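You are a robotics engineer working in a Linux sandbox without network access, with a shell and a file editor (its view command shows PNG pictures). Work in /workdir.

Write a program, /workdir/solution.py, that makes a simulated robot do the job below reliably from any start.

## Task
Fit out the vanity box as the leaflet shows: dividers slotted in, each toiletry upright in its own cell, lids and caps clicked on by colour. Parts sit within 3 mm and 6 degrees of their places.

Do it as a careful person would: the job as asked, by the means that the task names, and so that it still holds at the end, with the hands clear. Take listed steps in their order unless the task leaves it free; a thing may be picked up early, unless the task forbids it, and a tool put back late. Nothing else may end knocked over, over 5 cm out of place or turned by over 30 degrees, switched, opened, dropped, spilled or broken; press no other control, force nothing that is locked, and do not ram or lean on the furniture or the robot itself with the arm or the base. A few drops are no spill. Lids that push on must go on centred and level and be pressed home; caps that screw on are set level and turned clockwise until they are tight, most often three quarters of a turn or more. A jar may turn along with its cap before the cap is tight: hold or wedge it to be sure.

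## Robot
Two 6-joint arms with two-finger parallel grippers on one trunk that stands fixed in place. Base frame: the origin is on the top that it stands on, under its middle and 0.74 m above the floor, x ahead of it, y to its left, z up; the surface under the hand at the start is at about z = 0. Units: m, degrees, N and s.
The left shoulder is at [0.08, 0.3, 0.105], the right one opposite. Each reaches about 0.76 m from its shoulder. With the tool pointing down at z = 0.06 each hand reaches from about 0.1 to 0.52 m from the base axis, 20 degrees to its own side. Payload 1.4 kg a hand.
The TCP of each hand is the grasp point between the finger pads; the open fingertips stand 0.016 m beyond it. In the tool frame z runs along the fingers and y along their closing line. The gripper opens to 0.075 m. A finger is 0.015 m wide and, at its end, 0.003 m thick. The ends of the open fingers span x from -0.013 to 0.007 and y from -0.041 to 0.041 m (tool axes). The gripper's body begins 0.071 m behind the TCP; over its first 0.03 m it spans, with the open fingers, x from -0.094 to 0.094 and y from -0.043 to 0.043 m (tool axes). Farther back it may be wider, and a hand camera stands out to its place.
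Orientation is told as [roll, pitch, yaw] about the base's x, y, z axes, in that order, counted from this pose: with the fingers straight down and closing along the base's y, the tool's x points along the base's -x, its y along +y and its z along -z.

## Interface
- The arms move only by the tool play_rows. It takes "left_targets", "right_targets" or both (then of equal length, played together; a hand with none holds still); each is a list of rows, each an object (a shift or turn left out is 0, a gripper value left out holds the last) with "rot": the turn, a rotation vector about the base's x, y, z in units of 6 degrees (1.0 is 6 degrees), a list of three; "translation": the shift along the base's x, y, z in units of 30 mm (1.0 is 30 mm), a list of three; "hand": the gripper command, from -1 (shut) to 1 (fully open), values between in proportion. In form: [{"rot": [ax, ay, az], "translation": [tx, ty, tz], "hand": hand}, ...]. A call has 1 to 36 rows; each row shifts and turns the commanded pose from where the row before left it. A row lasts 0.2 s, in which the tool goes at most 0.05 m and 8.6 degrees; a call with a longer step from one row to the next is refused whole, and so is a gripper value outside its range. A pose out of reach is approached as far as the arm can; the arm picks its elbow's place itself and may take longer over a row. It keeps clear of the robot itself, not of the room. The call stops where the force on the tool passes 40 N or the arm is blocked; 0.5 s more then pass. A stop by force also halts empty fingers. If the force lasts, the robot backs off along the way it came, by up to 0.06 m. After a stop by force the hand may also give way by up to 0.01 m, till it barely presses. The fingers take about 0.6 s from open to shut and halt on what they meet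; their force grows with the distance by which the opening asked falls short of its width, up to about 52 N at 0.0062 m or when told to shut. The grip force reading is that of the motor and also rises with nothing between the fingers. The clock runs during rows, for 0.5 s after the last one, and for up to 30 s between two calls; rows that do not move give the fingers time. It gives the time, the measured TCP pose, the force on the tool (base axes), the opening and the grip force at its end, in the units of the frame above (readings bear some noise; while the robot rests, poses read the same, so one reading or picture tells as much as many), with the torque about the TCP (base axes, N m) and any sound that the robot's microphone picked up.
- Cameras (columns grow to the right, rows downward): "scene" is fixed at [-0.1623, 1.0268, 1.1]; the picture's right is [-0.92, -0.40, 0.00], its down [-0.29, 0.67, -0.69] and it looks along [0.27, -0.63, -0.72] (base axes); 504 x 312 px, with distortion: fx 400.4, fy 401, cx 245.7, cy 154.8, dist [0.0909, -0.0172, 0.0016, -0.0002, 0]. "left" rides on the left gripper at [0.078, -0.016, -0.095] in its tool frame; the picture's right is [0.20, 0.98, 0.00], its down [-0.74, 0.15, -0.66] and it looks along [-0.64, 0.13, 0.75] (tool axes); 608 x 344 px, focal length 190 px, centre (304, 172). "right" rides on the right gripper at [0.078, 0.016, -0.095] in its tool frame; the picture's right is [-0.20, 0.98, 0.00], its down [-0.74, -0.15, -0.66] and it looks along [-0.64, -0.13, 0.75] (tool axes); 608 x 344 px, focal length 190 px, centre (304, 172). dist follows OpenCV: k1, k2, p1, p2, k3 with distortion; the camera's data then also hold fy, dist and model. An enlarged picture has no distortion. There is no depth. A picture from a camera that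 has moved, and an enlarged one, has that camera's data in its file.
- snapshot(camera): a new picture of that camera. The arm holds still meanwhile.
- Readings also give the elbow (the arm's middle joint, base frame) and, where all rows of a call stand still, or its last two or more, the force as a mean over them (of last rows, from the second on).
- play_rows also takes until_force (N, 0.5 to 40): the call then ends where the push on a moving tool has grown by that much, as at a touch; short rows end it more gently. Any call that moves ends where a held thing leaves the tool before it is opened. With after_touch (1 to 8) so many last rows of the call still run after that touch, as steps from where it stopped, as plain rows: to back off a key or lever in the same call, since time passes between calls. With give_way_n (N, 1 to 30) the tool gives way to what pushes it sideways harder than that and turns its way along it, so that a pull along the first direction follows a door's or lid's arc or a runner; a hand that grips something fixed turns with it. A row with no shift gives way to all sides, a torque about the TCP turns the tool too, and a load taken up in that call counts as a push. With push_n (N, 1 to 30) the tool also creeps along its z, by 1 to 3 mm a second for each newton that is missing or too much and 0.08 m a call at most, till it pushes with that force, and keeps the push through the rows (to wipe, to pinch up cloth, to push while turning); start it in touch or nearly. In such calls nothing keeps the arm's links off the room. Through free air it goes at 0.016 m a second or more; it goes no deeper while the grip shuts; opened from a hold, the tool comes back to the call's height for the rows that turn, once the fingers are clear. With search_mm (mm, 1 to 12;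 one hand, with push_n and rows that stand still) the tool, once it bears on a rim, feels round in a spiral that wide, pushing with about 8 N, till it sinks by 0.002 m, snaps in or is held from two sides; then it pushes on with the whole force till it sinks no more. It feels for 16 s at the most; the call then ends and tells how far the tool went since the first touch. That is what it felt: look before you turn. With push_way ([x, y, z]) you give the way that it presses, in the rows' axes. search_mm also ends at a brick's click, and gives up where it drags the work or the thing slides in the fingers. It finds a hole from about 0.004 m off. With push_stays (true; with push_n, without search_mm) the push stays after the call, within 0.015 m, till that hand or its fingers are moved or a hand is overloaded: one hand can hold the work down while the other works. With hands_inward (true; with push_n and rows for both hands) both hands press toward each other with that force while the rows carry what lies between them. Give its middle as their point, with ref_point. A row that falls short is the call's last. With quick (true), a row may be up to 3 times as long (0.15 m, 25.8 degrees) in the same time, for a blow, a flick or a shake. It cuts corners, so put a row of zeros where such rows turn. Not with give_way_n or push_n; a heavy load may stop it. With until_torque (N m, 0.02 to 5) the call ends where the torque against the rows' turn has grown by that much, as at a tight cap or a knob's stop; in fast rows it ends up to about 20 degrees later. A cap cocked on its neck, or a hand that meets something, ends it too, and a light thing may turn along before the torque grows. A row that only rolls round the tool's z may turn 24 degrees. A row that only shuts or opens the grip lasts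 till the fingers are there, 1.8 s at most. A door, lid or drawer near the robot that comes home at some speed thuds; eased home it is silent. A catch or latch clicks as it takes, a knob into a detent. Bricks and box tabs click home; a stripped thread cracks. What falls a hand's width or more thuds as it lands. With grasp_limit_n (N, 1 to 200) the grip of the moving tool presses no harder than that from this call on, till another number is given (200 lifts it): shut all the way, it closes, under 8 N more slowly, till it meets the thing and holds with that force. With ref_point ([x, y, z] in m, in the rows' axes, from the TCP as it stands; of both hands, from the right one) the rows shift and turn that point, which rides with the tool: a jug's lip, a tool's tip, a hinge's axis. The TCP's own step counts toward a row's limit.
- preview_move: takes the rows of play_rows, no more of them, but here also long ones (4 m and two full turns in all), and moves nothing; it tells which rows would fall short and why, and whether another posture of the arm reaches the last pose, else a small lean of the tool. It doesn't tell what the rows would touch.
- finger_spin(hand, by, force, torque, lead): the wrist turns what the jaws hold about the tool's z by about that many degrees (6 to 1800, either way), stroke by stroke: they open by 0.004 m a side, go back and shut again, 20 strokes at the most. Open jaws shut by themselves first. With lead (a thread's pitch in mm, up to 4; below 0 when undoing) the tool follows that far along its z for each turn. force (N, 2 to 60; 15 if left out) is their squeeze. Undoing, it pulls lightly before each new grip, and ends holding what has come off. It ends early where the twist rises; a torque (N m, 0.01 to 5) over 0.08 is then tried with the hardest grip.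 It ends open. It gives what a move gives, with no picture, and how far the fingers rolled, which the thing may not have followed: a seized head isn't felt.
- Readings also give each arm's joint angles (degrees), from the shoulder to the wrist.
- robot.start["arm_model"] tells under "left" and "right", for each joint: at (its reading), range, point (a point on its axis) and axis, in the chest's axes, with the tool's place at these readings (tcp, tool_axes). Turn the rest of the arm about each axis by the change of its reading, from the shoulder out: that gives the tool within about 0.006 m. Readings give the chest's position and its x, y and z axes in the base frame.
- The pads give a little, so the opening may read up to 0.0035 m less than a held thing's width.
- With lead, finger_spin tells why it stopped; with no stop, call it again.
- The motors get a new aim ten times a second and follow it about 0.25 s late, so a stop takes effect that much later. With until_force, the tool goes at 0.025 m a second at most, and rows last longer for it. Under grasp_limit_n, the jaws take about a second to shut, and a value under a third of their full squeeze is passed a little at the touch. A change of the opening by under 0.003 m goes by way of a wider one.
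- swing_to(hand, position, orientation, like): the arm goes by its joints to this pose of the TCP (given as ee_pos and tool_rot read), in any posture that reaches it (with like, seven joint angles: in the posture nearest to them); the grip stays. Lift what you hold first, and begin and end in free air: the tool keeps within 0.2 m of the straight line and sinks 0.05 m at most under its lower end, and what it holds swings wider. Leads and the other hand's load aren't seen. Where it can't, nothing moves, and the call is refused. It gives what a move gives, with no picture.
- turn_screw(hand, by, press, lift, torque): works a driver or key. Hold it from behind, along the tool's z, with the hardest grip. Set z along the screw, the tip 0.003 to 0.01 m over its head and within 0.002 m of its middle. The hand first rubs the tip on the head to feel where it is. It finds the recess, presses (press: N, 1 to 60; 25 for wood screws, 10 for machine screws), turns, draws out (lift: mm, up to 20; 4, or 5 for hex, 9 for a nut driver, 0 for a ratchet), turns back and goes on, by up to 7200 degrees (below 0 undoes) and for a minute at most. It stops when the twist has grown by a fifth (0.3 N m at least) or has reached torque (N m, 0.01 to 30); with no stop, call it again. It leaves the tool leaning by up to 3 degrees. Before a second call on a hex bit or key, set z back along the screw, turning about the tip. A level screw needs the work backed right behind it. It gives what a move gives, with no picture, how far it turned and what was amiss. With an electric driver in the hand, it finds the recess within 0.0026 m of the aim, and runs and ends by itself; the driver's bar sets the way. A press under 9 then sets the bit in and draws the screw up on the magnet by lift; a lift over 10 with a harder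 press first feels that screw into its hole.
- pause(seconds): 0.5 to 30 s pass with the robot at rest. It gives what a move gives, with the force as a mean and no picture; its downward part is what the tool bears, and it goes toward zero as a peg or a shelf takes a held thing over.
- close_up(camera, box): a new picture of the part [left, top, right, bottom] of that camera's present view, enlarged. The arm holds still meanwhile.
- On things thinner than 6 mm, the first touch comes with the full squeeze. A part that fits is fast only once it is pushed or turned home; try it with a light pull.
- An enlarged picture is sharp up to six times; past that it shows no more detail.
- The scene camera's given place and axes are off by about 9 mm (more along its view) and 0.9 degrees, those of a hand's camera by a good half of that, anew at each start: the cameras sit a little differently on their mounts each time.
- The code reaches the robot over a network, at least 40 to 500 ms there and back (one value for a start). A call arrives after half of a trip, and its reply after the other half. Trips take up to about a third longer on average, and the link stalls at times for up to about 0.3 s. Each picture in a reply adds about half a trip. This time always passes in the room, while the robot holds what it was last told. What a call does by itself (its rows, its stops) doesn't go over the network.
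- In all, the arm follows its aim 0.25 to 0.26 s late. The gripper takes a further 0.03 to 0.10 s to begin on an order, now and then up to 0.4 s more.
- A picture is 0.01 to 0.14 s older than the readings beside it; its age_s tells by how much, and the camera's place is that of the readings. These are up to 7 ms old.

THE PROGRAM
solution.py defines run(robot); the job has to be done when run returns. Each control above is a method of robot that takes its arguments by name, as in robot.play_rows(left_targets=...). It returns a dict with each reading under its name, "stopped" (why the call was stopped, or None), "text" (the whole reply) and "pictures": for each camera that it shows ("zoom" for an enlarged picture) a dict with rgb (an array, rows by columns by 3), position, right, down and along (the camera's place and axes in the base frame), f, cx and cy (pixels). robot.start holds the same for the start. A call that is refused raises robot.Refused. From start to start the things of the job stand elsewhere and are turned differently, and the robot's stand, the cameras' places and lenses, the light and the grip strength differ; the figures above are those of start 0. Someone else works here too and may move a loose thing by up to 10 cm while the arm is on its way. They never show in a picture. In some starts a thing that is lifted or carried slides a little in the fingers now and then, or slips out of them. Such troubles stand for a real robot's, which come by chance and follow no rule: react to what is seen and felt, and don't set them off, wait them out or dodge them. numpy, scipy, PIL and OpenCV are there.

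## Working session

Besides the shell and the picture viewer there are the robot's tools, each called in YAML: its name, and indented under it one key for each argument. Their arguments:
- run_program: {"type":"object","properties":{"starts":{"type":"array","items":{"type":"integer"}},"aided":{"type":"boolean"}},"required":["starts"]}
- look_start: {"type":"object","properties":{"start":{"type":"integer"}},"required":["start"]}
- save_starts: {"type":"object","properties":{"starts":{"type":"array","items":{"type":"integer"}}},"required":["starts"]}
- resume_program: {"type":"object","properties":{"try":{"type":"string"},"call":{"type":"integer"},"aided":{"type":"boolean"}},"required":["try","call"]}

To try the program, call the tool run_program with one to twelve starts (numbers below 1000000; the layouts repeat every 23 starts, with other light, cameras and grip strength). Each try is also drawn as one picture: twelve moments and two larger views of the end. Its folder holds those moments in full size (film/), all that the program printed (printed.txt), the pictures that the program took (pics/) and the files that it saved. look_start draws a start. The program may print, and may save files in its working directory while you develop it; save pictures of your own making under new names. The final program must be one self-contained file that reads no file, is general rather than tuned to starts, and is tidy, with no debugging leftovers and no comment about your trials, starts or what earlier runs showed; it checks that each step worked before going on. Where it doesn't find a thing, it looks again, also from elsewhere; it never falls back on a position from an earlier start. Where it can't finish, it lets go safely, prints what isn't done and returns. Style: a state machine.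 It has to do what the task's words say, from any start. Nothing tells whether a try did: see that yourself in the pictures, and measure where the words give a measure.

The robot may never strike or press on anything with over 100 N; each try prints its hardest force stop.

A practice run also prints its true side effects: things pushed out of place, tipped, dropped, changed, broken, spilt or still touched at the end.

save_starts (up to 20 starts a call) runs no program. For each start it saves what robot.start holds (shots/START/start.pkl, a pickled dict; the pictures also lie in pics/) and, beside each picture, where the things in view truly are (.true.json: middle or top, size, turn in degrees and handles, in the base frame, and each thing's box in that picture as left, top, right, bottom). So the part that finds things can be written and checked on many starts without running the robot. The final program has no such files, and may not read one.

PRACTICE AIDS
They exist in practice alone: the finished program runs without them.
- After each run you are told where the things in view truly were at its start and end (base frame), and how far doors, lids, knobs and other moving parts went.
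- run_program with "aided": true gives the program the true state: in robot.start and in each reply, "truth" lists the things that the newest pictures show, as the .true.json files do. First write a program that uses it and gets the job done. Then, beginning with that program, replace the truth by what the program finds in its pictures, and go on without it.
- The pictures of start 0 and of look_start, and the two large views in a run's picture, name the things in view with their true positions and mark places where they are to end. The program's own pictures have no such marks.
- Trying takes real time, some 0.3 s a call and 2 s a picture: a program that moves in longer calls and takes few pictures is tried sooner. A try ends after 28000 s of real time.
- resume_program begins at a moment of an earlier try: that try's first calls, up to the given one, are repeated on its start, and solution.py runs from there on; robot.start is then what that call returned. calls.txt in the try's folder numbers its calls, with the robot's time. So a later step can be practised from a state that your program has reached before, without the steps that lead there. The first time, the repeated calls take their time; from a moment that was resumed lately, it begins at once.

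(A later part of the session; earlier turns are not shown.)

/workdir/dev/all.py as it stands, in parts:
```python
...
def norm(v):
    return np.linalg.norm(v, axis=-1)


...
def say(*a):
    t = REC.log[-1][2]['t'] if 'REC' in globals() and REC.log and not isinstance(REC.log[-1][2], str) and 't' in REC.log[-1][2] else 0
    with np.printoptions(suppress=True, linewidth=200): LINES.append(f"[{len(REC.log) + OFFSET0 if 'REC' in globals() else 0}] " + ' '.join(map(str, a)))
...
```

View /workdir/dev/a.png

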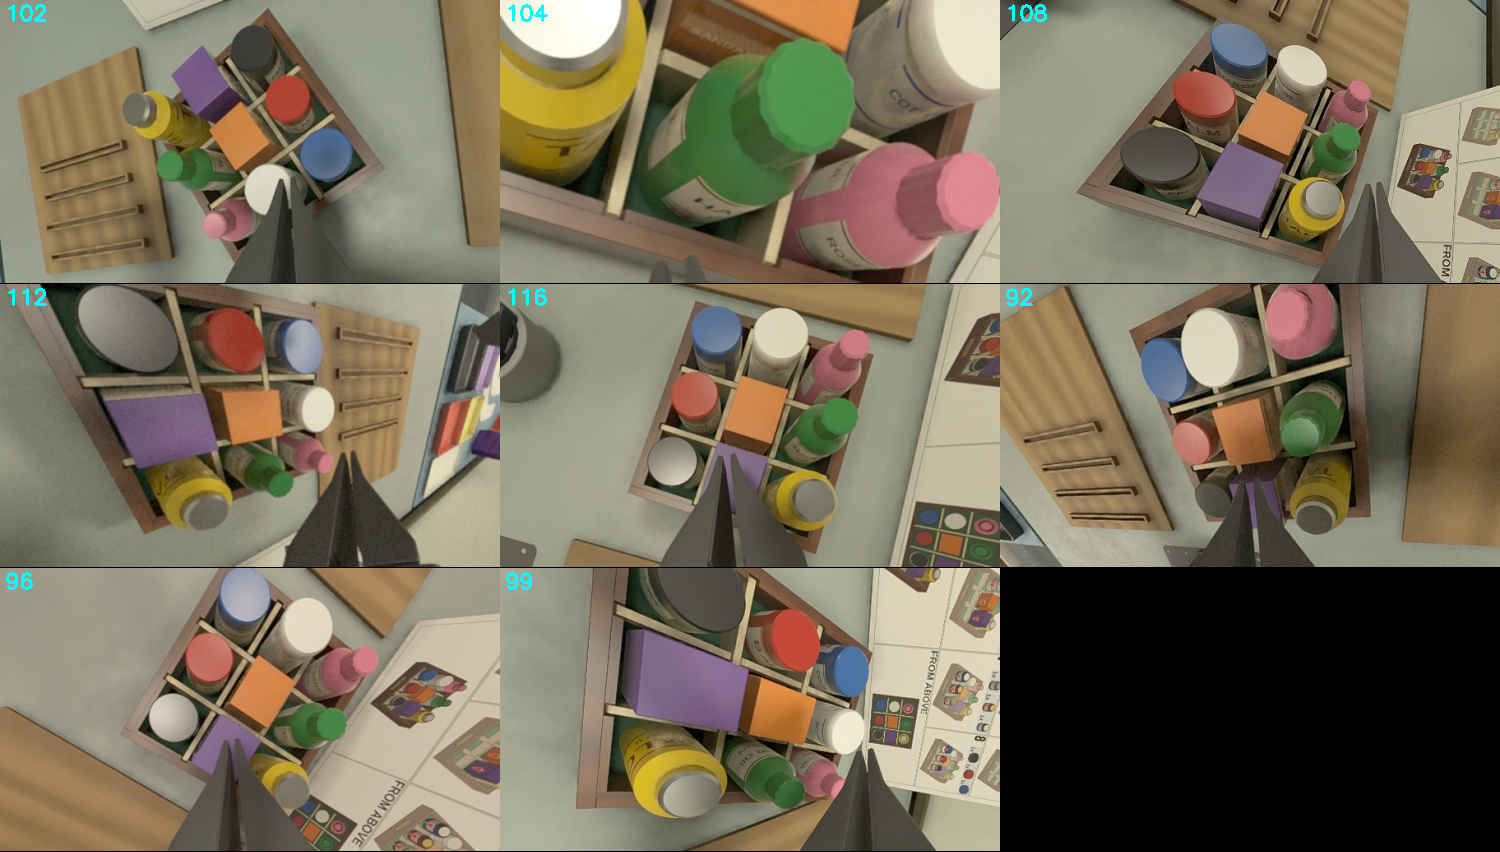

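```bash
cd /workdir; cat > dev/z14.py <<'EOF'
import re,glob,collections,numpy as np
rows=[];N=collections.Counter()
for f in sorted(glob.glob('/workdir/runs/0[234]*_start*/say.txt')):
    name=None;first=False;grip=''
    for l in open(f):
        m=re.match(r'\[(\d+)\] ([a-z ]+?) (left|right) (final)? ?\[.*lean (.*)',l)
        if m: name=m[2];grip=m[5].strip()
        if '== carry' in l: first=True;N[name and name.split()[-1]]+=1;last=None
        m=re.match(r'\[(\d+)\] held \[.(.*?).\] \[(.*)\]',l)
        if m and first:
            v=np.array(m[3].split(),float);share=float(m[2][:4])
            if share>0.5:
                first=False
                if np.linalg.norm(v[:3])>5.5 or np.linalg.norm(v[3:])>7: print(f.split('/')[-2],m[1],name,grip,m[2],v)
        if 'left the tool' in l or 'does not show in the fingers' in l or 'grip is amiss' in l: print(f.split('/')[-2],name,grip,l.strip()[:70],'<<<<')
print(N)
EOF
python3 dev/z14.py; cat dev/xb.py dev/xc.py | head -60
```

```text
023_start1 hair oil cap 16 [-3.  0. 20.] [565] TROUBLE the part does not show in the fingers <<<<
023_start1 hair oil cap 16 [-3.  0. 20.] [578] TROUBLE the part does not show in the fingers <<<<
023_start1 rose water cap 0 [ 0.  0. 17.] [732] TROUBLE the part does not show in the fingers <<<<
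023_start1 rose water cap 0 [ 0.  0. 17.] [746] TROUBLE the part does not show in the fingers <<<<
023_start1 793 cotton bud tub -90 [11.  0. 64.] 0.66/1030 [ -0.3  -0.1 -19.   -0.  -15.1   0.1]
023_start1 cold cream lid 0 [ 0.  0. 17.] [1212] TROUBLE the part does not show in the fingers <<<<
023_start1 cold cream lid 0 [ 0.  0. 17.] [1225] TROUBLE the part does not show in the fingers <<<<
023_start14 363 hair oil bottle 8 [-2.  0. 61.] 0.56/1574 [ 9.5 -0.6 -1.1  0.7  5.2 -0.1]
023_start14 hair oil cap 0 [ 0.  0. 17.] [507] TROUBLE the part does not show in the fingers <<<<
023_start14 hair oil cap 0 [ 0.  0. 17.] [519] TROUBLE the part does not show in the fingers <<<<
023_start14 rose water cap 8 [-2.  0. 20.] [662] TROUBLE the part does not show in the fingers <<<<
023_start14 rose water cap 8 [-2.  0. 20.] [675] TROUBLE the part does not show in the fingers <<<<
023_start14 henna carton 25 [-0. -5. 66.] [911] TROUBLE the part does not show in the fingers <<<<
023_start14 924 henna carton 25 [-0. -5. 66.] 0.55/1682 [ 0.7 -0.   5.5 -0.1 -2.1 -0.1]
023_start20 hair oil cap 25 [-5.  0. 19.] [474] TROUBLE the part does not show in the fingers <<<<
023_start20 rose water cap 0 [ 0.  0. 17.] [649] TROUBLE the part does not show in the fingers <<<<
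023_start20 rose water cap 0 [ 0.  0. 17.] [661] TROUBLE the part does not show in the fingers <<<<
023_start20 cold cream pot 45 [-8.  0. 50.] [960] TROUBLE the part does not show in the fingers <<<<
023_start20 balm lid 0 [ 0.  0. 18.] [1267] TROUBLE the part does not show in the fingers <<<<
024_start47 hair oil bottle 16 [-3.  0. 61.] [339] TROUBLE stopped in row 12 (left hand): the held thing left the t <<<<
024_start47 643 henna carton 8 [-0. -2. 67.] 0.84/2571 [ 3.5 -0.   5.2 -0.3  1.7 -0.4]
026_start54 long divider 25 [-5.  0. 31.] [187] TROUBLE the grip is amiss <<<<
027_start54 143 None  0.90/1734 [-1.5 -0.1  1.4  0.3 -8.2 -0.2]
027_start54 179 None  0.92/1644 [-1.   0.4  1.5  0.2 -8.1  0. ]
027_start54 219 None  0.85/1681 [-1.4  0.5  1.   0.2 -7.7  0.3]
029_start54 143 None  0.90/1666 [-1.4 -0.1  1.4  0.3 -8.  -0.2]
031_start64 476 talc tin 8 [-2.  0. 67.] 0.54/2236 [ 0.4 -0.2  7.3  0.2 -0.4 -0. ]
031_start65 207 short divider 8 [-2.  0. 32.] 0.68/1634 [ 4.9 -0.  -7.1  0.3 -0.1 -0.2]
031_start65 270 short divider 8 [-2.  0. 32.] 0.69/1435 [-13.5   0.    1.3   0.4  -6.   -0.1]
031_start65 300 short divider 8 [-2.  0. 32.] 0.88/1481 [-6.4 -0.  -0.3  0.4 -0.3 -0.1]
031_start67 face clay lid 35 [-6.  0. 18.] [1087] TROUBLE the part does not show in the fingers <<<<
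035_start66 1226 henna carton 8 [-2.  0. 74.] 0.89/1780 [ 2.   1.5 19.4 -1.1 -1.3 -0.3]
037_start71 106 long divider 8 [-2.  0. 32.] 0.92/1418 [-5.8 -0.2  0.2  0.   0.1 -0.2]
037_start77 418 talc tin -8 [ 2.  0. 67.] 0.53/2275 [-3.9  0.3  8.1 -0.2 -1.7 -0. ]
038_start78 340 rose water bottle -35 [ 6.  0. 56.] 0.68/1790 [-1.2  0.5  6.  -0.4  1.8 -0.3]
038_start83 303 rose water bottle 45 [-8.  0. 38.] 0.74/702 [ 8.5  0.1  7.6  0.   3.  -0. ]
038_start85 649 cotton bud tub -16 [ 3.  0. 59.] 0.70/1232 [ 0.2 -1.1  6.3  0.8  1.7  0.3]
044_start86 264 short divider 8 [-2.  0. 32.] 0.93/1502 [ 7.5 -0.1 -0.5  0.3 -0.1 -0.1]
044_start87 649 henna carton 25 [-0. -5. 66.] 0.70/1881 [ 5.4 -0.  10.4 -0.5  1.   0. ]
044_start87 cold cream pot -8 [ 2.  0. 53.] [682] TROUBLE stopped in row 5 (left hand): the held thing left the to <<<<
044_start89 110 long divider 8 [-2.  0. 32.] 0.91/1637 [-1.2  0.   5.5  0.2 -0.8  0.2]
045_start102 257 short divider 8 [-2.  0. 32.] 0.84/1384 [ 4.1 -0.1 -4.9  0.2 -1.4 -0.1]
045_start104 balm pot 8 [-2.  0. 49.] [909] TROUBLE stopped in row 7 (left hand): the held thing left the to <<<<
045_start104 face clay pot 25 [-5.  0. 52.] [972] TROUBLE stopped in row 10 (right hand): the held thing left the  <<<<
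045_start108 649 cold cream pot -8 [ 2.  0. 27.] 0.83/1240 [-4.4 -0.1 25.7  0.1 -0.9  0. ]
045_start112 face clay lid -35 [ 6.  0. 18.] [913] TROUBLE the part does not show in the fingers <<<<
045_start116 359 rose water bottle 8 [-2.  0. 51.] 0.64/1601 [ 3.2  0.9 18.5 -0.8 -0.4  0.2]
045_start116 602 sandal soap carton 25 [-0. -5. 63.] 0.71/1968 [ 3.7  0.2  8.2 -0.1 -0.7 -0.1]
045_start96 234 short divider 8 [-2.  0. 32.] 0.90/1302 [ 6.2 -1.   4.9  1.5  0.2 -0.1]
045_start99 599 cotton bud tub 125 [-9.  0. 54.] 0.79/1325 [ 12.6  -0.1  34.4  -0.  -30.4  -0.2]
045_start99 cold cream pot -8 [ 2.  0. 53.] [773] TROUBLE stopped in row 5 (left hand): the held thing left the to <<<<
Counter({'divider': 271, 'pot': 209, 'cap': 181, 'lid': 175, 'bottle': 150, 'carton': 147, 'tub': 73, 'tin': 63, None: 7})


def run(robot):
    import re
    job = Job(robot); job.wake(); rng = np.random.default_rng(int(robot.start['left_ee_pos'][2] * 1e4))
    L, R = job.arms; room = job.room; room.unsure = False
    def preview(arm, qs):
        aims = np.array([arm.link.aims[arm.side], *forward(arm.side, qs)])
        rows = [{"translation": (s[:3] / 0.03).tolist(), "rot": (s[3:] / (6 * DEG)).tolist()} for s in twist_to(aims[:-1], aims[1:])]
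        return robot.preview_move(**{arm.side + '_targets': rows})['text']
    def probe(arm, obstacles, n, tag, lo, hi):
        Q = rng.uniform([-100, -75, 25, 100, 40, -110], [110, 60, 172, 235, 140, 110], (40000, 6)) * DEG
        Q[:, 3] -= Q[:, 1] + Q[:, 2]; Q = Q[joint_room(Q) > 3 * DEG]
        T = forward(arm.side, Q); Q = Q[(T[:, 2, 3] > 0.02) & (T[:, 2, 3] < 0.35) & (T[:, 0, 3] > -0.02)][:6000]
        c = np.concatenate([clearance(arm, q, obstacles, arm.width, 3) for q in np.array_split(Q, 30)]); Q = Q[(c > lo) & (c < hi)][:n]
        for q in Q:
            s = np.r_[np.linspace(0, 0.6, 11)[1:], np.linspace(0.6, 1, 27)[1:]]
            qs = arm.motors + (q - arm.motors) * s[:, None]
            try: text = preview(arm, qs)
            except robot.Refused as e: text = 'REFUSED ' + str(e)
            NOTES.append(dict(tag=tag, side=arm.side, qs=qs, text=text, other=job.rig.other(arm).motors, width=arm.width, ow=job.rig.other(arm).width))
    L.open_to(0.05)
    probe(L, room.stands, 260, 'body', -0.02, 0.02)
    R.open_to(0.03)
    for p, yaw, tilt in (((0.33, -0.05, 0.2), 40, 25), ((0.28, -0.12, 0.17), -40, 5), ((0.36, 0.05, 0.22), 60, 40), ((0.3, -0.15, 0.2), 110, 0)):
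        q = inverse('right', tool_pose(p, yaw * DEG, tilt * DEG))
        if joint_room(q) < 0.03: print('skip', p); continue
        R.follow([q]); probe(L, R.body(R.motors, R.width), 70, 'other', -0.03, 0.02)
    print(NOTES[0]['text'][:600]); print(NOTES[-1]['text'][:600])

def run(robot):
    import re
    job = Job(robot); rng = np.random.default_rng(5)
    job.wake()
    out = []
    for arm in job.arms:
        arm.errors = np.zeros(24)
    for arm in job.arms:
        other = job.rig.other(arm); s = SIDES[arm.side]
        for what, count in (('mast', 330), ('other', 170), ('own', 200)):
            n = 0
            while n < count:
                if what == 'mast':
                    a, r, z = rng.uniform(-2.0, 2.0), rng.uniform(0.09, 0.25), (rng.uniform(0, 0.06) if n % 3 else rng.uniform(0.06, 0.35))
                    c = np.zeros(3)
                elif what == 'other':
                    a, r, z = s * rng.uniform(-0.2, 1.9), rng.uniform(0.09, 0.22), (rng.uniform(0, 0.06) if n % 3 else rng.uniform(0.06, 0.25))
                    c = np.array([0.06, -0.3 * s, 0])
                else:
                    a, r, z = rng.uniform(-1.8, 1.8), rng.uniform(0.10, 0.25), (rng.uniform(0, 0.06) if n % 3 else rng.uniform(0.06, 0.25))
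                    c = np.array([0.06, 0.3 * s, 0])
                way = -np.array([np.cos(a), np.sin(a), 0])
                T = tool_pose(c - r * way + z * EZ, rng.uniform(-np.pi, np.pi), rng.normal(0, 0.45), rng.normal(0, 0.1))
                line = np.array([shifted(T, d * way) for d in np.arange(0, 24) * 4 * MM])
                q = inverse(arm.side, line)
                ok = joint_room(q) > 2 * DEG
                if not ok[:14].all(): continue
                line, q = line[ok], q[ok]
                obs = job.room.stands[:2] if what == 'mast' else other.body(other.posture, 0.075) if what == 'other' else []
                centres, radii = hand_balls(arm.side, 75)
```

```bash
cd /workdir; ls; cat build.sh; diff -rq src src_045; ls runs | tail -20; free -m
```

```text
build.sh
dev
pics
res.sh
runs
shots
solution.py
src
src_024
src_031
src_037
src_044
src_045
start0
#!/bin/bash
# build.sh -> final solution.py ;  build.sh dev [extra.py ...] -> development build with hooks and the recorder
cd /workdir; if [ $# = 0 ]; then cat src/*.py | grep -v '  # dev$' > solution.py; else shift; cat src/*.py dev/hooks.py "$@" dev/recorder.py > solution.py; fi
python3 -c "import ast;ast.parse(open('/workdir/solution.py').read())"
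040_start85
041_start85
042_start85
043_start79
044_start86
044_start87
044_start88
044_start89
044_start90
044_start91
044_start92
044_start93
045_start102
045_start104
045_start108
045_start112
045_start116
045_start92
045_start96
045_start99
               total        used        free      shared  buff/cache   available
Mem:            3984         396        3343          13         518        3588
Swap:              0           0           0
```

```bash
cd /workdir; ./build.sh; wc solution.py; cp solution.py /workdir/dev/final_046.py; python3 -m pyflakes solution.py 2>/dev/null | head; grep -nE "open\(|pickle|truth|# dev" solution.py | head
```

```text
  2901  18500 145976 solution.py
1436:    """How far the hand and forearm stay from the rest of the robot: as the robot reckons by its motors, and in truth."""
```

run_program:
  starts: [120,121,122,123,124,125,126,127]

```text
start 120: the program ran to its end; ended at 1646 s after 1116 calls; force stops 0; side effects: none; picture: runs/046_start120/film.png
truly, at the start (base frame, m): vanity box middle [0.302, -0.001, 0.023], turned 107.0 degrees; long divider middle [0.163, 0.285, 0.025], turned -90.0 degrees; short divider middle [0.263, 0.285, 0.025], turned -90.0 degrees; long divider middle [0.213, 0.285, 0.025], turned -90.0 degrees; short divider middle [0.313, 0.285, 0.025], turned -90.0 degrees; rose water bottle middle [0.412, 0.476, 0.042], turned 162.0 degrees; hair oil bottle middle [0.535, 0.397, 0.021], turned 91.0 degrees; talc tin middle [0.289, 0.417, 0.059], turned -15.0 degrees; cotton bud tub middle [0.53, -0.309, 0.022], turned 93.0 degrees; sandal soap carton middle [0.377, -0.271, 0.041], turned -170.0 degrees; henna carton middle [0.512, -0.382, 0.022], turned 120.0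 degrees; cold cream pot middle [0.268, -0.203, 0.036], turned 143.0 degrees; balm pot middle [0.39, -0.128, 0.021], turned 4.0 degrees; face clay pot middle [0.316, -0.473, 0.031], turned 79.0 degrees; rose water cap middle [0.259, -0.46, 0.014], turned -106.0 degrees; hair oil cap middle [0.261, -0.313, 0.018], turned -176.0 degrees
truly, at the end (base frame, m): vanity box middle [0.302, -0.001, 0.023], turned 107.0 degrees; long divider middle [0.275, -0.009, 0.027], turned -73.0 degrees; short divider middle [0.311, -0.031, 0.027], turned -163.0 degrees; long divider middle [0.329, 0.008, 0.027], turned -73.0 degrees; short divider middle [0.292, 0.029, 0.027], turned -163.0 degrees; rose water bottle middle [0.266, -0.079, 0.052], turned 69.0 degrees; hair oil bottle middle [0.248, -0.019, 0.057], turned -179.0 degrees; talc tin middle [0.229, 0.041, 0.061], turned -124.0 degrees; cotton bud tub middle [0.32, -0.061, 0.05], turned 100.0 degrees; sandal soap carton middle [0.301, -0.001, 0.043], turned -72.0 degrees; henna carton middle [0.284, 0.061, 0.048], turned 108.0 degrees; cold cream pot middle [0.374, -0.044, 0.038], turned -177.0 degrees; balm pot middle [0.355, 0.016, 0.038], turned 72.0 degrees; face clay pot middle [0.337, 0.077, 0.038], turned 180.0 degrees; rose water cap middle [0.266, -0.079, 0.092], turned 67.0 degrees; hair oil cap middle [0.248, -0.019, 0.102], turned -50.0 degrees
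The vanity box is fitted out.

start 121: the program ran to its end; ended at 1411 s after 1140 calls; force stops 0; side effects: none; picture: runs/046_start121/film.png
truly, at the start (base frame, m): vanity box middle [0.384, -0.078, 0.023], turned 4.0 degrees; long divider middle [0.19, 0.226, 0.025], turned -88.0 degrees; short divider middle [0.29, 0.229, 0.025], turned -88.0 degrees; long divider middle [0.24, 0.228, 0.025], turned -88.0 degrees; short divider middle [0.34, 0.231, 0.025], turned -88.0 degrees; rose water bottle middle [0.398, 0.304, 0.05], turned -45.0 degrees; hair oil bottle middle [0.358, 0.044, 0.047], turned 58.0 degrees; talc tin middle [0.213, -0.082, 0.051], turned 0.0 degrees; cotton bud tub middle [0.369, -0.493, 0.048], turned -29.0 degrees; sandal soap carton middle [0.376, -0.282, 0.041], turned 90.0 degrees; henna carton middle [0.556, -0.575, 0.038], turned -85.0 degrees; cold cream pot middle [0.374, -0.4, 0.036], turned 31.0 degrees; balm pot middle [0.222, -0.34, 0.036], turned 70.0 degrees; face clay pot middle [0.102, -0.505, 0.028], turned -93.0 degrees; hair oil cap middle [0.318, -0.331, 0.018], turned 130.0 degrees; cold cream lid middle [0.172, -0.25, 0.012], turned 74.0 degrees
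truly, at the end (base frame, m): vanity box middle [0.384, -0.078, 0.023], turned 4.0 degrees; long divider middle [0.383, -0.049, 0.027], turned 4.0 degrees; short divider middle [0.353, -0.08, 0.027], turned -87.0 degrees; long divider middle [0.386, -0.106, 0.027], turned 4.0 degrees; short divider middle [0.416, -0.076, 0.027], turned -86.0 degrees; rose water bottle middle [0.317, -0.025, 0.052], turned -162.0 degrees; hair oil bottle middle [0.381, -0.022, 0.057], turned -87.0 degrees; talc tin middle [0.445, -0.016, 0.061], turned 3.0 degrees; cotton bud tub middle [0.321, -0.082, 0.05], turned 39.0 degrees; sandal soap carton middle [0.384, -0.078, 0.043], turned -178.0 degrees; henna carton middle [0.446, -0.073, 0.048], turned 3.0 degrees; cold cream pot middle [0.325, -0.139, 0.038], turned 7.0 degrees; balm pot middle [0.388, -0.134, 0.038], turned 48.0 degrees; face clay pot middle [0.45, -0.132, 0.038], turned -75.0 degrees; rose water cap middle [0.317, -0.025, 0.092], turned 135.0 degrees; hair oil cap middle [0.381, -0.022, 0.102], turned 46.0 degrees
slot_in, long divider: it sticks in its slots
The vanity box is fitted out.

start 122: the program ran to its end; ended at 1523 s after 1067 calls; force stops 0; side effects: none; picture: runs/046_start122/film.png
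truly, at the start (base frame, m): vanity box middle [0.364, 0.069, 0.023], turned 161.0 degrees; long divider middle [0.194, 0.379, 0.025], turned -90.0 degrees; short divider middle [0.294, 0.379, 0.025], turned -90.0 degrees; long divider middle [0.244, 0.379, 0.025], turned -90.0 degrees; short divider middle [0.344, 0.38, 0.025], turned -90.0 degrees; rose water bottle middle [0.328, 0.248, 0.05], turned -166.0 degrees; hair oil bottle middle [0.435, 0.482, 0.055], turned -128.0 degrees; talc tin middle [0.45, 0.368, 0.059], turned 44.0 degrees; cotton bud tub middle [0.567, -0.273, 0.022], turned -85.0 degrees; sandal soap carton middle [0.371, -0.17, 0.041], turned 58.0 degrees; henna carton middle [0.212, -0.444, 0.038], turned -42.0 degrees; cold cream pot middle [0.389, -0.38, 0.028], turned 88.0 degrees; balm pot middle [0.383, -0.275, 0.036], turned -14.0 degrees; face clay pot middle [0.303, -0.383, 0.028], turned 31.0 degrees; rose water cap middle [0.283, -0.282, 0.018], turned 127.0 degrees; hair oil cap middle [0.263, -0.235, 0.018], turned -96.0 degrees
truly, at the end (base frame, m): vanity box middle [0.364, 0.069, 0.023], turned 161.0 degrees; long divider middle [0.355, 0.042, 0.027], turned 161.0 degrees; short divider middle [0.395, 0.059, 0.027], turned 71.0 degrees; long divider middle [0.374, 0.096, 0.027], turned 161.0 degrees; short divider middle [0.335, 0.079, 0.027], turned 71.0 degrees; rose water bottle middle [0.404, -0.006, 0.052], turned 179.0 degrees; hair oil bottle middle [0.345, 0.016, 0.057], turned -168.0 degrees; talc tin middle [0.287, 0.037, 0.061], turned 16.0 degrees; cotton bud tub middle [0.424, 0.049, 0.05], turned 157.0 degrees; sandal soap carton middle [0.364, 0.069, 0.043], turned 161.0 degrees; henna carton middle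 [0.304, 0.089, 0.048], turned 161.0 degrees; cold cream pot middle [0.442, 0.102, 0.038], turned -92.0 degrees; balm pot middle [0.384, 0.122, 0.038], turned -25.0 degrees; face clay pot middle [0.325, 0.143, 0.038], turned 70.0 degrees; rose water cap middle [0.404, -0.006, 0.092], turned -66.0 degrees; hair oil cap middle [0.345, 0.016, 0.102], turned 107.0 degrees
The vanity box is fitted out.

start 123: the program ran to its end; ended at 1877 s after 1247 calls; force stops 0; side effects: none; picture: runs/046_start123/film.png
truly, at the start (base frame, m): vanity box middle [0.377, 0.012, 0.023], turned -87.0 degrees; long divider middle [0.209, 0.346, 0.025], turned -89.0 degrees; short divider middle [0.309, 0.348, 0.025], turned -89.0 degrees; long divider middle [0.259, 0.347, 0.025], turned -89.0 degrees; short divider middle [0.359, 0.349, 0.025], turned -89.0 degrees; rose water bottle middle [0.12, 0.413, 0.021], turned -88.0 degrees; hair oil bottle middle [0.354, 0.155, 0.038], turned -10.0 degrees; talc tin middle [0.14, 0.063, 0.051], turned -89.0 degrees; cotton bud tub middle [0.464, -0.206, 0.048], turned -54.0 degrees; sandal soap carton middle [0.446, -0.452, 0.033], turned -160.0 degrees; henna carton middle [0.298, -0.322, 0.046], turned -87.0 degrees; cold cream pot middle [0.523, -0.288, 0.032], turned -88.0 degrees; balm pot middle [0.093, -0.019, 0.028], turned 175.0 degrees; face clay pot middle [0.39, -0.151, 0.036], turned 169.0 degrees; rose water cap middle [0.299, -0.424, 0.01], turned -64.0 degrees; hair oil cap middle [0.32, -0.262, 0.018], turned -69.0 degrees
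truly, at the end (base frame, m): vanity box middle [0.377, 0.012, 0.023], turned -87.0 degrees; long divider middle [0.406, 0.014, 0.027], turned 93.0 degrees; short divider middle [0.375, 0.043, 0.027], turned -177.0 degrees; long divider middle [0.349, 0.011, 0.027], turned 93.0 degrees; short divider middle [0.379, -0.019, 0.027], turned -177.0 degrees; rose water bottle middle [0.43, 0.078, 0.052], turned 139.0 degrees; hair oil bottle middle [0.434, 0.015, 0.057], turned 165.0 degrees; talc tin middle [0.438, -0.049, 0.061], turned -145.0 degrees; cotton bud tub middle [0.373, 0.077, 0.05], turned -26.0 degrees; sandal soap carton middle [0.377, 0.012, 0.043], turned -87.0 degrees; henna carton middle [0.381, -0.051, 0.048], turned -87.0 degrees; cold cream pot middle [0.317, 0.071, 0.038], turned -54.0 degrees; balm pot middle [0.32, 0.009, 0.038], turned 20.0 degrees; face clay pot middle [0.325, -0.054, 0.038], turned 41.0 degrees; rose water cap middle [0.43, 0.078, 0.092], turned -36.0 degrees; hair oil cap middle [0.434, 0.015, 0.102], turned -18.0 degrees
Not done: balm lid

start 124: the program ran to its end; ended at 1850 s after 1026 calls; force stops 0; side effects: none; picture: runs/046_start124/film.png
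truly, at the start (base frame, m): vanity box middle [0.287, 0.043, 0.023], turned -92.0 degrees; long divider middle [0.187, 0.346, 0.025], turned -97.0 degrees; short divider middle [0.286, 0.334, 0.025], turned -97.0 degrees; long divider middle [0.237, 0.34, 0.025], turned -97.0 degrees; short divider middle [0.336, 0.329, 0.025], turned -97.0 degrees; rose water bottle middle [0.501, 0.516, 0.021], turned 170.0 degrees; hair oil bottle middle [0.377, 0.334, 0.055], turned 173.0 degrees; talc tin middle [0.373, 0.215, 0.059], turned 120.0 degrees; cotton bud tub middle [0.459, 0.084, 0.04], turned 88.0 degrees; sandal soap carton middle [0.418, -0.143, 0.041], turned -165.0 degrees; henna carton middle [0.577, -0.289, 0.022], turned -94.0 degrees; cold cream pot middle [0.452, -0.354, 0.036], turned -14.0 degrees; balm pot middle [0.482, -0.429, 0.028], turned -75.0 degrees; face clay pot middle [0.33, -0.432, 0.028], turned -40.0 degrees; rose water cap middle [0.289, -0.336, 0.018], turned -166.0 degrees; hair oil cap middle [0.298, -0.265, 0.018], turned -90.0 degrees
truly, at the end (base frame, m): vanity box middle [0.287, 0.043, 0.023], turned -92.0 degrees; long divider middle [0.315, 0.042, 0.027], turned 88.0 degrees; short divider middle [0.288, 0.074, 0.027], turned 178.0 degrees; long divider middle [0.258, 0.044, 0.027], turned 88.0 degrees; short divider middle [0.285, 0.011, 0.027], turned 178.0 degrees; rose water bottle middle [0.345, 0.103, 0.052], turned 14.0 degrees; hair oil bottle middle [0.342, 0.04, 0.057], turned 85.0 degrees; talc tin middle [0.341, -0.022, 0.061], turned 48.0 degrees; cotton bud tub middle [0.288, 0.106, 0.05], turned -142.0 degrees; sandal soap carton middle [0.285, 0.043, 0.043], turned 87.0 degrees; henna carton middle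 [0.283, -0.02, 0.048], turned -93.0 degrees; cold cream pot middle [0.231, 0.108, 0.038], turned 178.0 degrees; balm pot middle [0.23, 0.045, 0.038], turned 16.0 degrees; face clay pot middle [0.227, -0.018, 0.038], turned 44.0 degrees; rose water cap middle [0.345, 0.103, 0.092], turned -43.0 degrees; hair oil cap middle [0.342, 0.04, 0.102], turned 99.0 degrees
carry, henna carton: stopped in row 12 (left hand): the held thing left the tool; the commanded pose is now the measured one
The vanity box is fitted out.

start 125: the program ran to its end; ended at 1213 s after 985 calls; force stops 0; side effects: none; picture: runs/046_start125/film.png
truly, at the start (base frame, m): vanity box middle [0.323, 0.181, 0.023], turned 27.0 degrees; long divider middle [0.208, 0.479, 0.025], turned -86.0 degrees; short divider middle [0.308, 0.485, 0.025], turned -86.0 degrees; long divider middle [0.258, 0.482, 0.025], turned -86.0 degrees; short divider middle [0.358, 0.488, 0.025], turned -86.0 degrees; rose water bottle middle [0.404, 0.521, 0.05], turned -105.0 degrees; hair oil bottle middle [0.333, 0.705, 0.021], turned 3.0 degrees; talc tin middle [0.418, 0.382, 0.059], turned -127.0 degrees; cotton bud tub middle [0.243, 0.012, 0.022], turned -159.0 degrees; sandal soap carton middle [0.36, -0.183, 0.041], turned -161.0 degrees; henna carton middle [0.641, -0.14, 0.038], turned 131.0 degrees; cold cream pot middle [0.304, -0.371, 0.028], turned 69.0 degrees; balm pot middle [0.371, -0.278, 0.036], turned -28.0 degrees; face clay pot middle [0.093, -0.103, 0.028], turned -68.0 degrees; rose water cap middle [0.285, -0.24, 0.018], turned -107.0 degrees; hair oil cap middle [0.298, -0.165, 0.018], turned -90.0 degrees
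truly, at the end (base frame, m): vanity box middle [0.323, 0.181, 0.023], turned 27.0 degrees; long divider middle [0.31, 0.206, 0.027], turned -153.0 degrees; short divider middle [0.295, 0.167, 0.027], turned 117.0 degrees; long divider middle [0.335, 0.156, 0.027], turned -153.0 degrees; short divider middle [0.351, 0.195, 0.027], turned 117.0 degrees; rose water bottle middle [0.242, 0.203, 0.052], turned -95.0 degrees; hair oil bottle middle [0.296, 0.231, 0.057], turned -115.0 degrees; talc tin middle [0.352, 0.26, 0.061], turned -130.0 degrees; cotton bud tub middle [0.267, 0.153, 0.05], turned 106.0 degrees; sandal soap carton middle [0.323, 0.181, 0.043], turned -153.0 degrees; henna carton middle [0.377, 0.211, 0.048], turned -153.0 degrees; cold cream pot middle [0.293, 0.102, 0.038], turned 127.0 degrees; balm pot middle [0.349, 0.131, 0.038], turned 33.0 degrees; face clay pot middle [0.406, 0.16, 0.038], turned -9.0 degrees; rose water cap middle [0.242, 0.203, 0.092], turned 7.0 degrees; hair oil cap middle [0.296, 0.231, 0.102], turned -46.0 degrees
The vanity box is fitted out.

start 126: the program ran to its end; ended at 1523 s after 1174 calls; force stops 0; side effects: none; picture: runs/046_start126/film.png
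truly, at the start (base frame, m): vanity box middle [0.366, 0.055, 0.023], turned 178.0 degrees; long divider middle [0.203, 0.35, 0.025], turned -93.0 degrees; short divider middle [0.303, 0.345, 0.025], turned -93.0 degrees; long divider middle [0.253, 0.348, 0.025], turned -93.0 degrees; short divider middle [0.353, 0.343, 0.025], turned -93.0 degrees; rose water bottle middle [0.394, 0.47, 0.05], turned -74.0 degrees; hair oil bottle middle [0.395, 0.304, 0.055], turned -104.0 degrees; talc tin middle [0.324, 0.178, 0.051], turned -21.0 degrees; cotton bud tub middle [0.429, -0.108, 0.04], turned -30.0 degrees; sandal soap carton middle [0.522, -0.267, 0.038], turned 145.0 degrees; henna carton middle [0.356, -0.453, 0.038], turned 65.0 degrees; cold cream pot middle [0.361, -0.314, 0.036], turned -5.0 degrees; balm pot middle [0.108, 0.029, 0.028], turned -132.0 degrees; face clay pot middle [0.239, -0.495, 0.028], turned 116.0 degrees; rose water cap middle [0.283, -0.33, 0.018], turned 160.0 degrees; hair oil cap middle [0.278, -0.264, 0.018], turned 152.0 degrees
truly, at the end (base frame, m): vanity box middle [0.366, 0.055, 0.023], turned 178.0 degrees; long divider middle [0.364, 0.027, 0.027], turned 178.0 degrees; short divider middle [0.397, 0.054, 0.027], turned 88.0 degrees; long divider middle [0.367, 0.084, 0.027], turned 178.0 degrees; short divider middle [0.334, 0.056, 0.027], turned 88.0 degrees; rose water bottle middle [0.428, -0.005, 0.052], turned -150.0 degrees; hair oil bottle middle [0.363, -0.002, 0.057], turned -6.0 degrees; talc tin middle [0.301, 0.001, 0.061], turned 47.0 degrees; cotton bud tub middle [0.429, 0.053, 0.05], turned 11.0 degrees; sandal soap carton middle [0.365, 0.055, 0.043], turned 177.0 degrees; henna carton middle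 [0.303, 0.059, 0.048], turned 177.0 degrees; cold cream pot middle [0.432, 0.111, 0.038], turned 153.0 degrees; balm pot middle [0.368, 0.112, 0.038], turned 10.0 degrees; face clay pot middle [0.305, 0.114, 0.038], turned 48.0 degrees; rose water cap middle [0.428, -0.005, 0.092], turned -13.0 degrees; hair oil cap middle [0.363, -0.002, 0.102], turned -161.0 degrees
slot_in, long divider: it sticks in its slots
put_on, rose water cap: the part does not show in the fingers
grasp, face clay pot: the grip is amiss
stand_in, face clay pot: the box is not where it was
The vanity box is fitted out.

start 127: the program ran to its end; ended at 1504 s after 1102 calls; force stops 0; side effects: none; picture: runs/046_start127/film.png
truly, at the start (base frame, m): vanity box middle [0.362, 0.118, 0.023], turned -162.0 degrees; long divider middle [0.195, 0.436, 0.025], turned -87.0 degrees; short divider middle [0.295, 0.441, 0.025], turned -87.0 degrees; long divider middle [0.245, 0.438, 0.025], turned -87.0 degrees; short divider middle [0.345, 0.443, 0.025], turned -87.0 degrees; rose water bottle middle [0.382, 0.571, 0.05], turned 103.0 degrees; hair oil bottle middle [0.467, 0.506, 0.055], turned -62.0 degrees; talc tin middle [0.254, 0.25, 0.022], turned -12.0 degrees; cotton bud tub middle [0.166, 0.046, 0.04], turned 163.0 degrees; sandal soap carton middle [0.491, -0.181, 0.041], turned 171.0 degrees; henna carton middle [0.533, -0.303, 0.042], turned -51.0 degrees; cold cream pot middle [0.309, -0.057, 0.036], turned -25.0 degrees; balm pot middle [0.543, -0.394, 0.028], turned 51.0 degrees; face clay pot middle [0.425, -0.256, 0.036], turned -70.0 degrees; rose water cap middle [0.326, -0.356, 0.01], turned 76.0 degrees; hair oil cap middle [0.279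, -0.155, 0.018], turned -27.0 degrees
truly, at the end (base frame, m): vanity box middle [0.362, 0.118, 0.023], turned -162.0 degrees; long divider middle [0.37, 0.09, 0.027], turned -162.0 degrees; short divider middle [0.392, 0.127, 0.027], turned 108.0 degrees; long divider middle [0.353, 0.145, 0.027], turned -162.0 degrees; short divider middle [0.332, 0.108, 0.027], turned 108.0 degrees; rose water bottle middle [0.44, 0.083, 0.052], turned 24.0 degrees; hair oil bottle middle [0.38, 0.064, 0.057], turned 13.0 degrees; talc tin middle [0.318, 0.045, 0.061], turned -143.0 degrees; cotton bud tub middle [0.422, 0.137, 0.05], turned 47.0 degrees; sandal soap carton middle [0.362, 0.118, 0.043], turned -163.0 degrees; henna carton middle [0.302, 0.099, 0.048], turned 15.0 degrees; cold cream pot middle [0.404, 0.19, 0.038], turned -160.0 degrees; balm pot middle [0.345, 0.172, 0.038], turned -84.0 degrees; rose water cap middle [0.44, 0.083, 0.092], turned 75.0 degrees; hair oil cap middle [0.38, 0.064, 0.102], turned 4.0 degrees; cold cream lid middle [0.404, 0.19, 0.064], turned 180.0 degrees
grasp, hair oil bottle: the fingers do not get round it
The vanity box is fitted out.
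```

View /workdir/runs/046_start123/film.png

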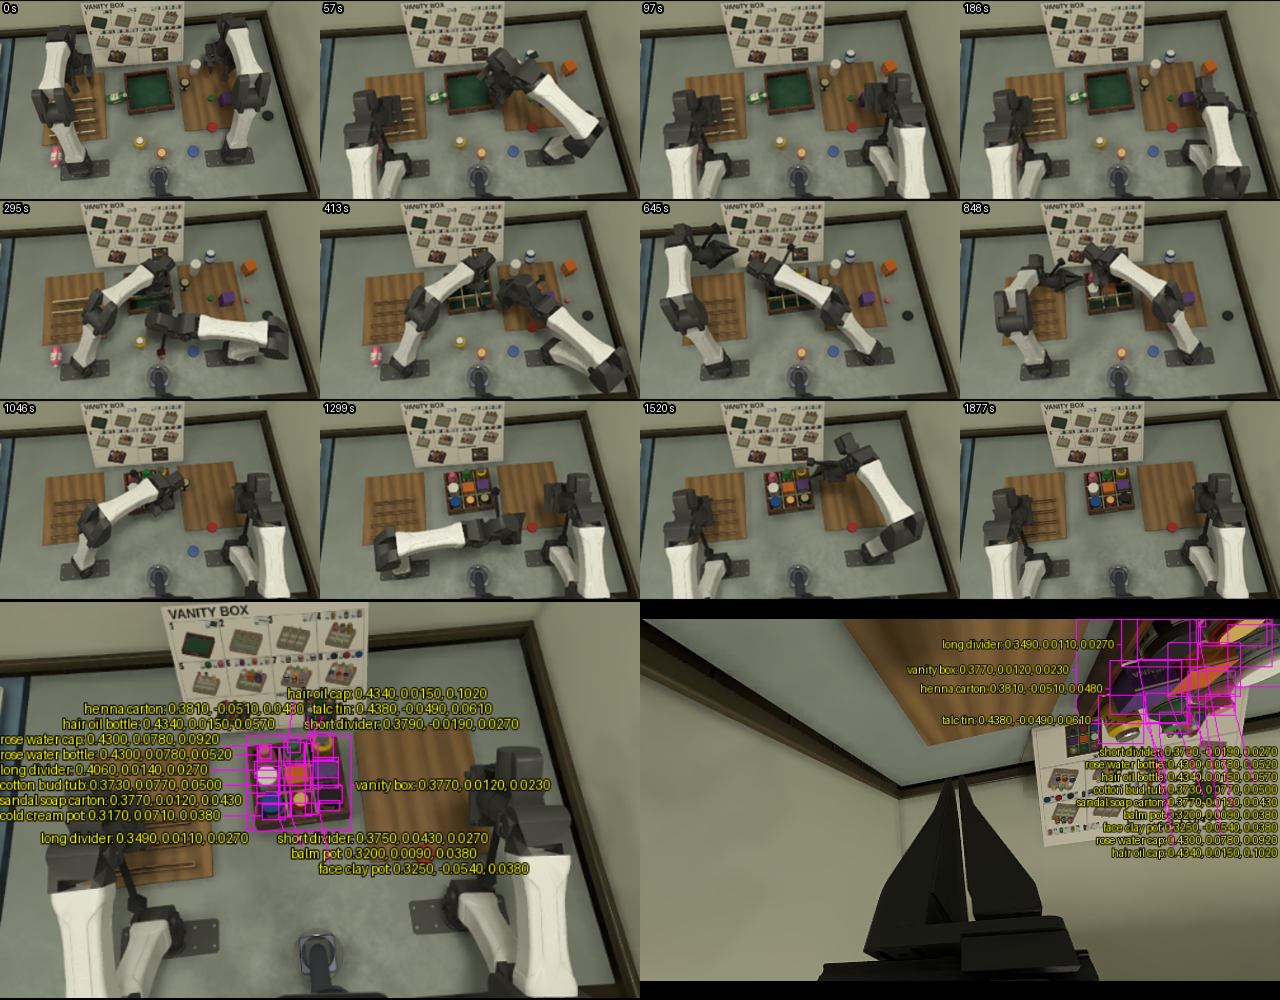

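```bash
cd /workdir; ls runs/046_start123 runs/046_start123/film; cat runs/046_start123/printed.txt; ls runs/046_start123/pics | wc -l; tail -5 runs/046_start123/calls.txt | cut -c1-200; wc -l src/n_job.py
```

```text
runs/046_start123:
calls.txt
film
film.png
pics
printed.txt
solution.py

runs/046_start123/film:
00_0s.png
01_57s.png
02_97s.png
03_186s.png
04_295s.png
05_413s.png
06_645s.png
07_848s.png
08_1046s.png
09_1299s.png
10_1520s.png
11_1877s.png
Not done: balm lid
652
1243 1873.0 s play_rows
1244 1873.1 s close_up
1245 1873.5 s close_up
1246 1873.8 s preview_move
1247 1877.3 s play_rows
526 src/n_job.py
```

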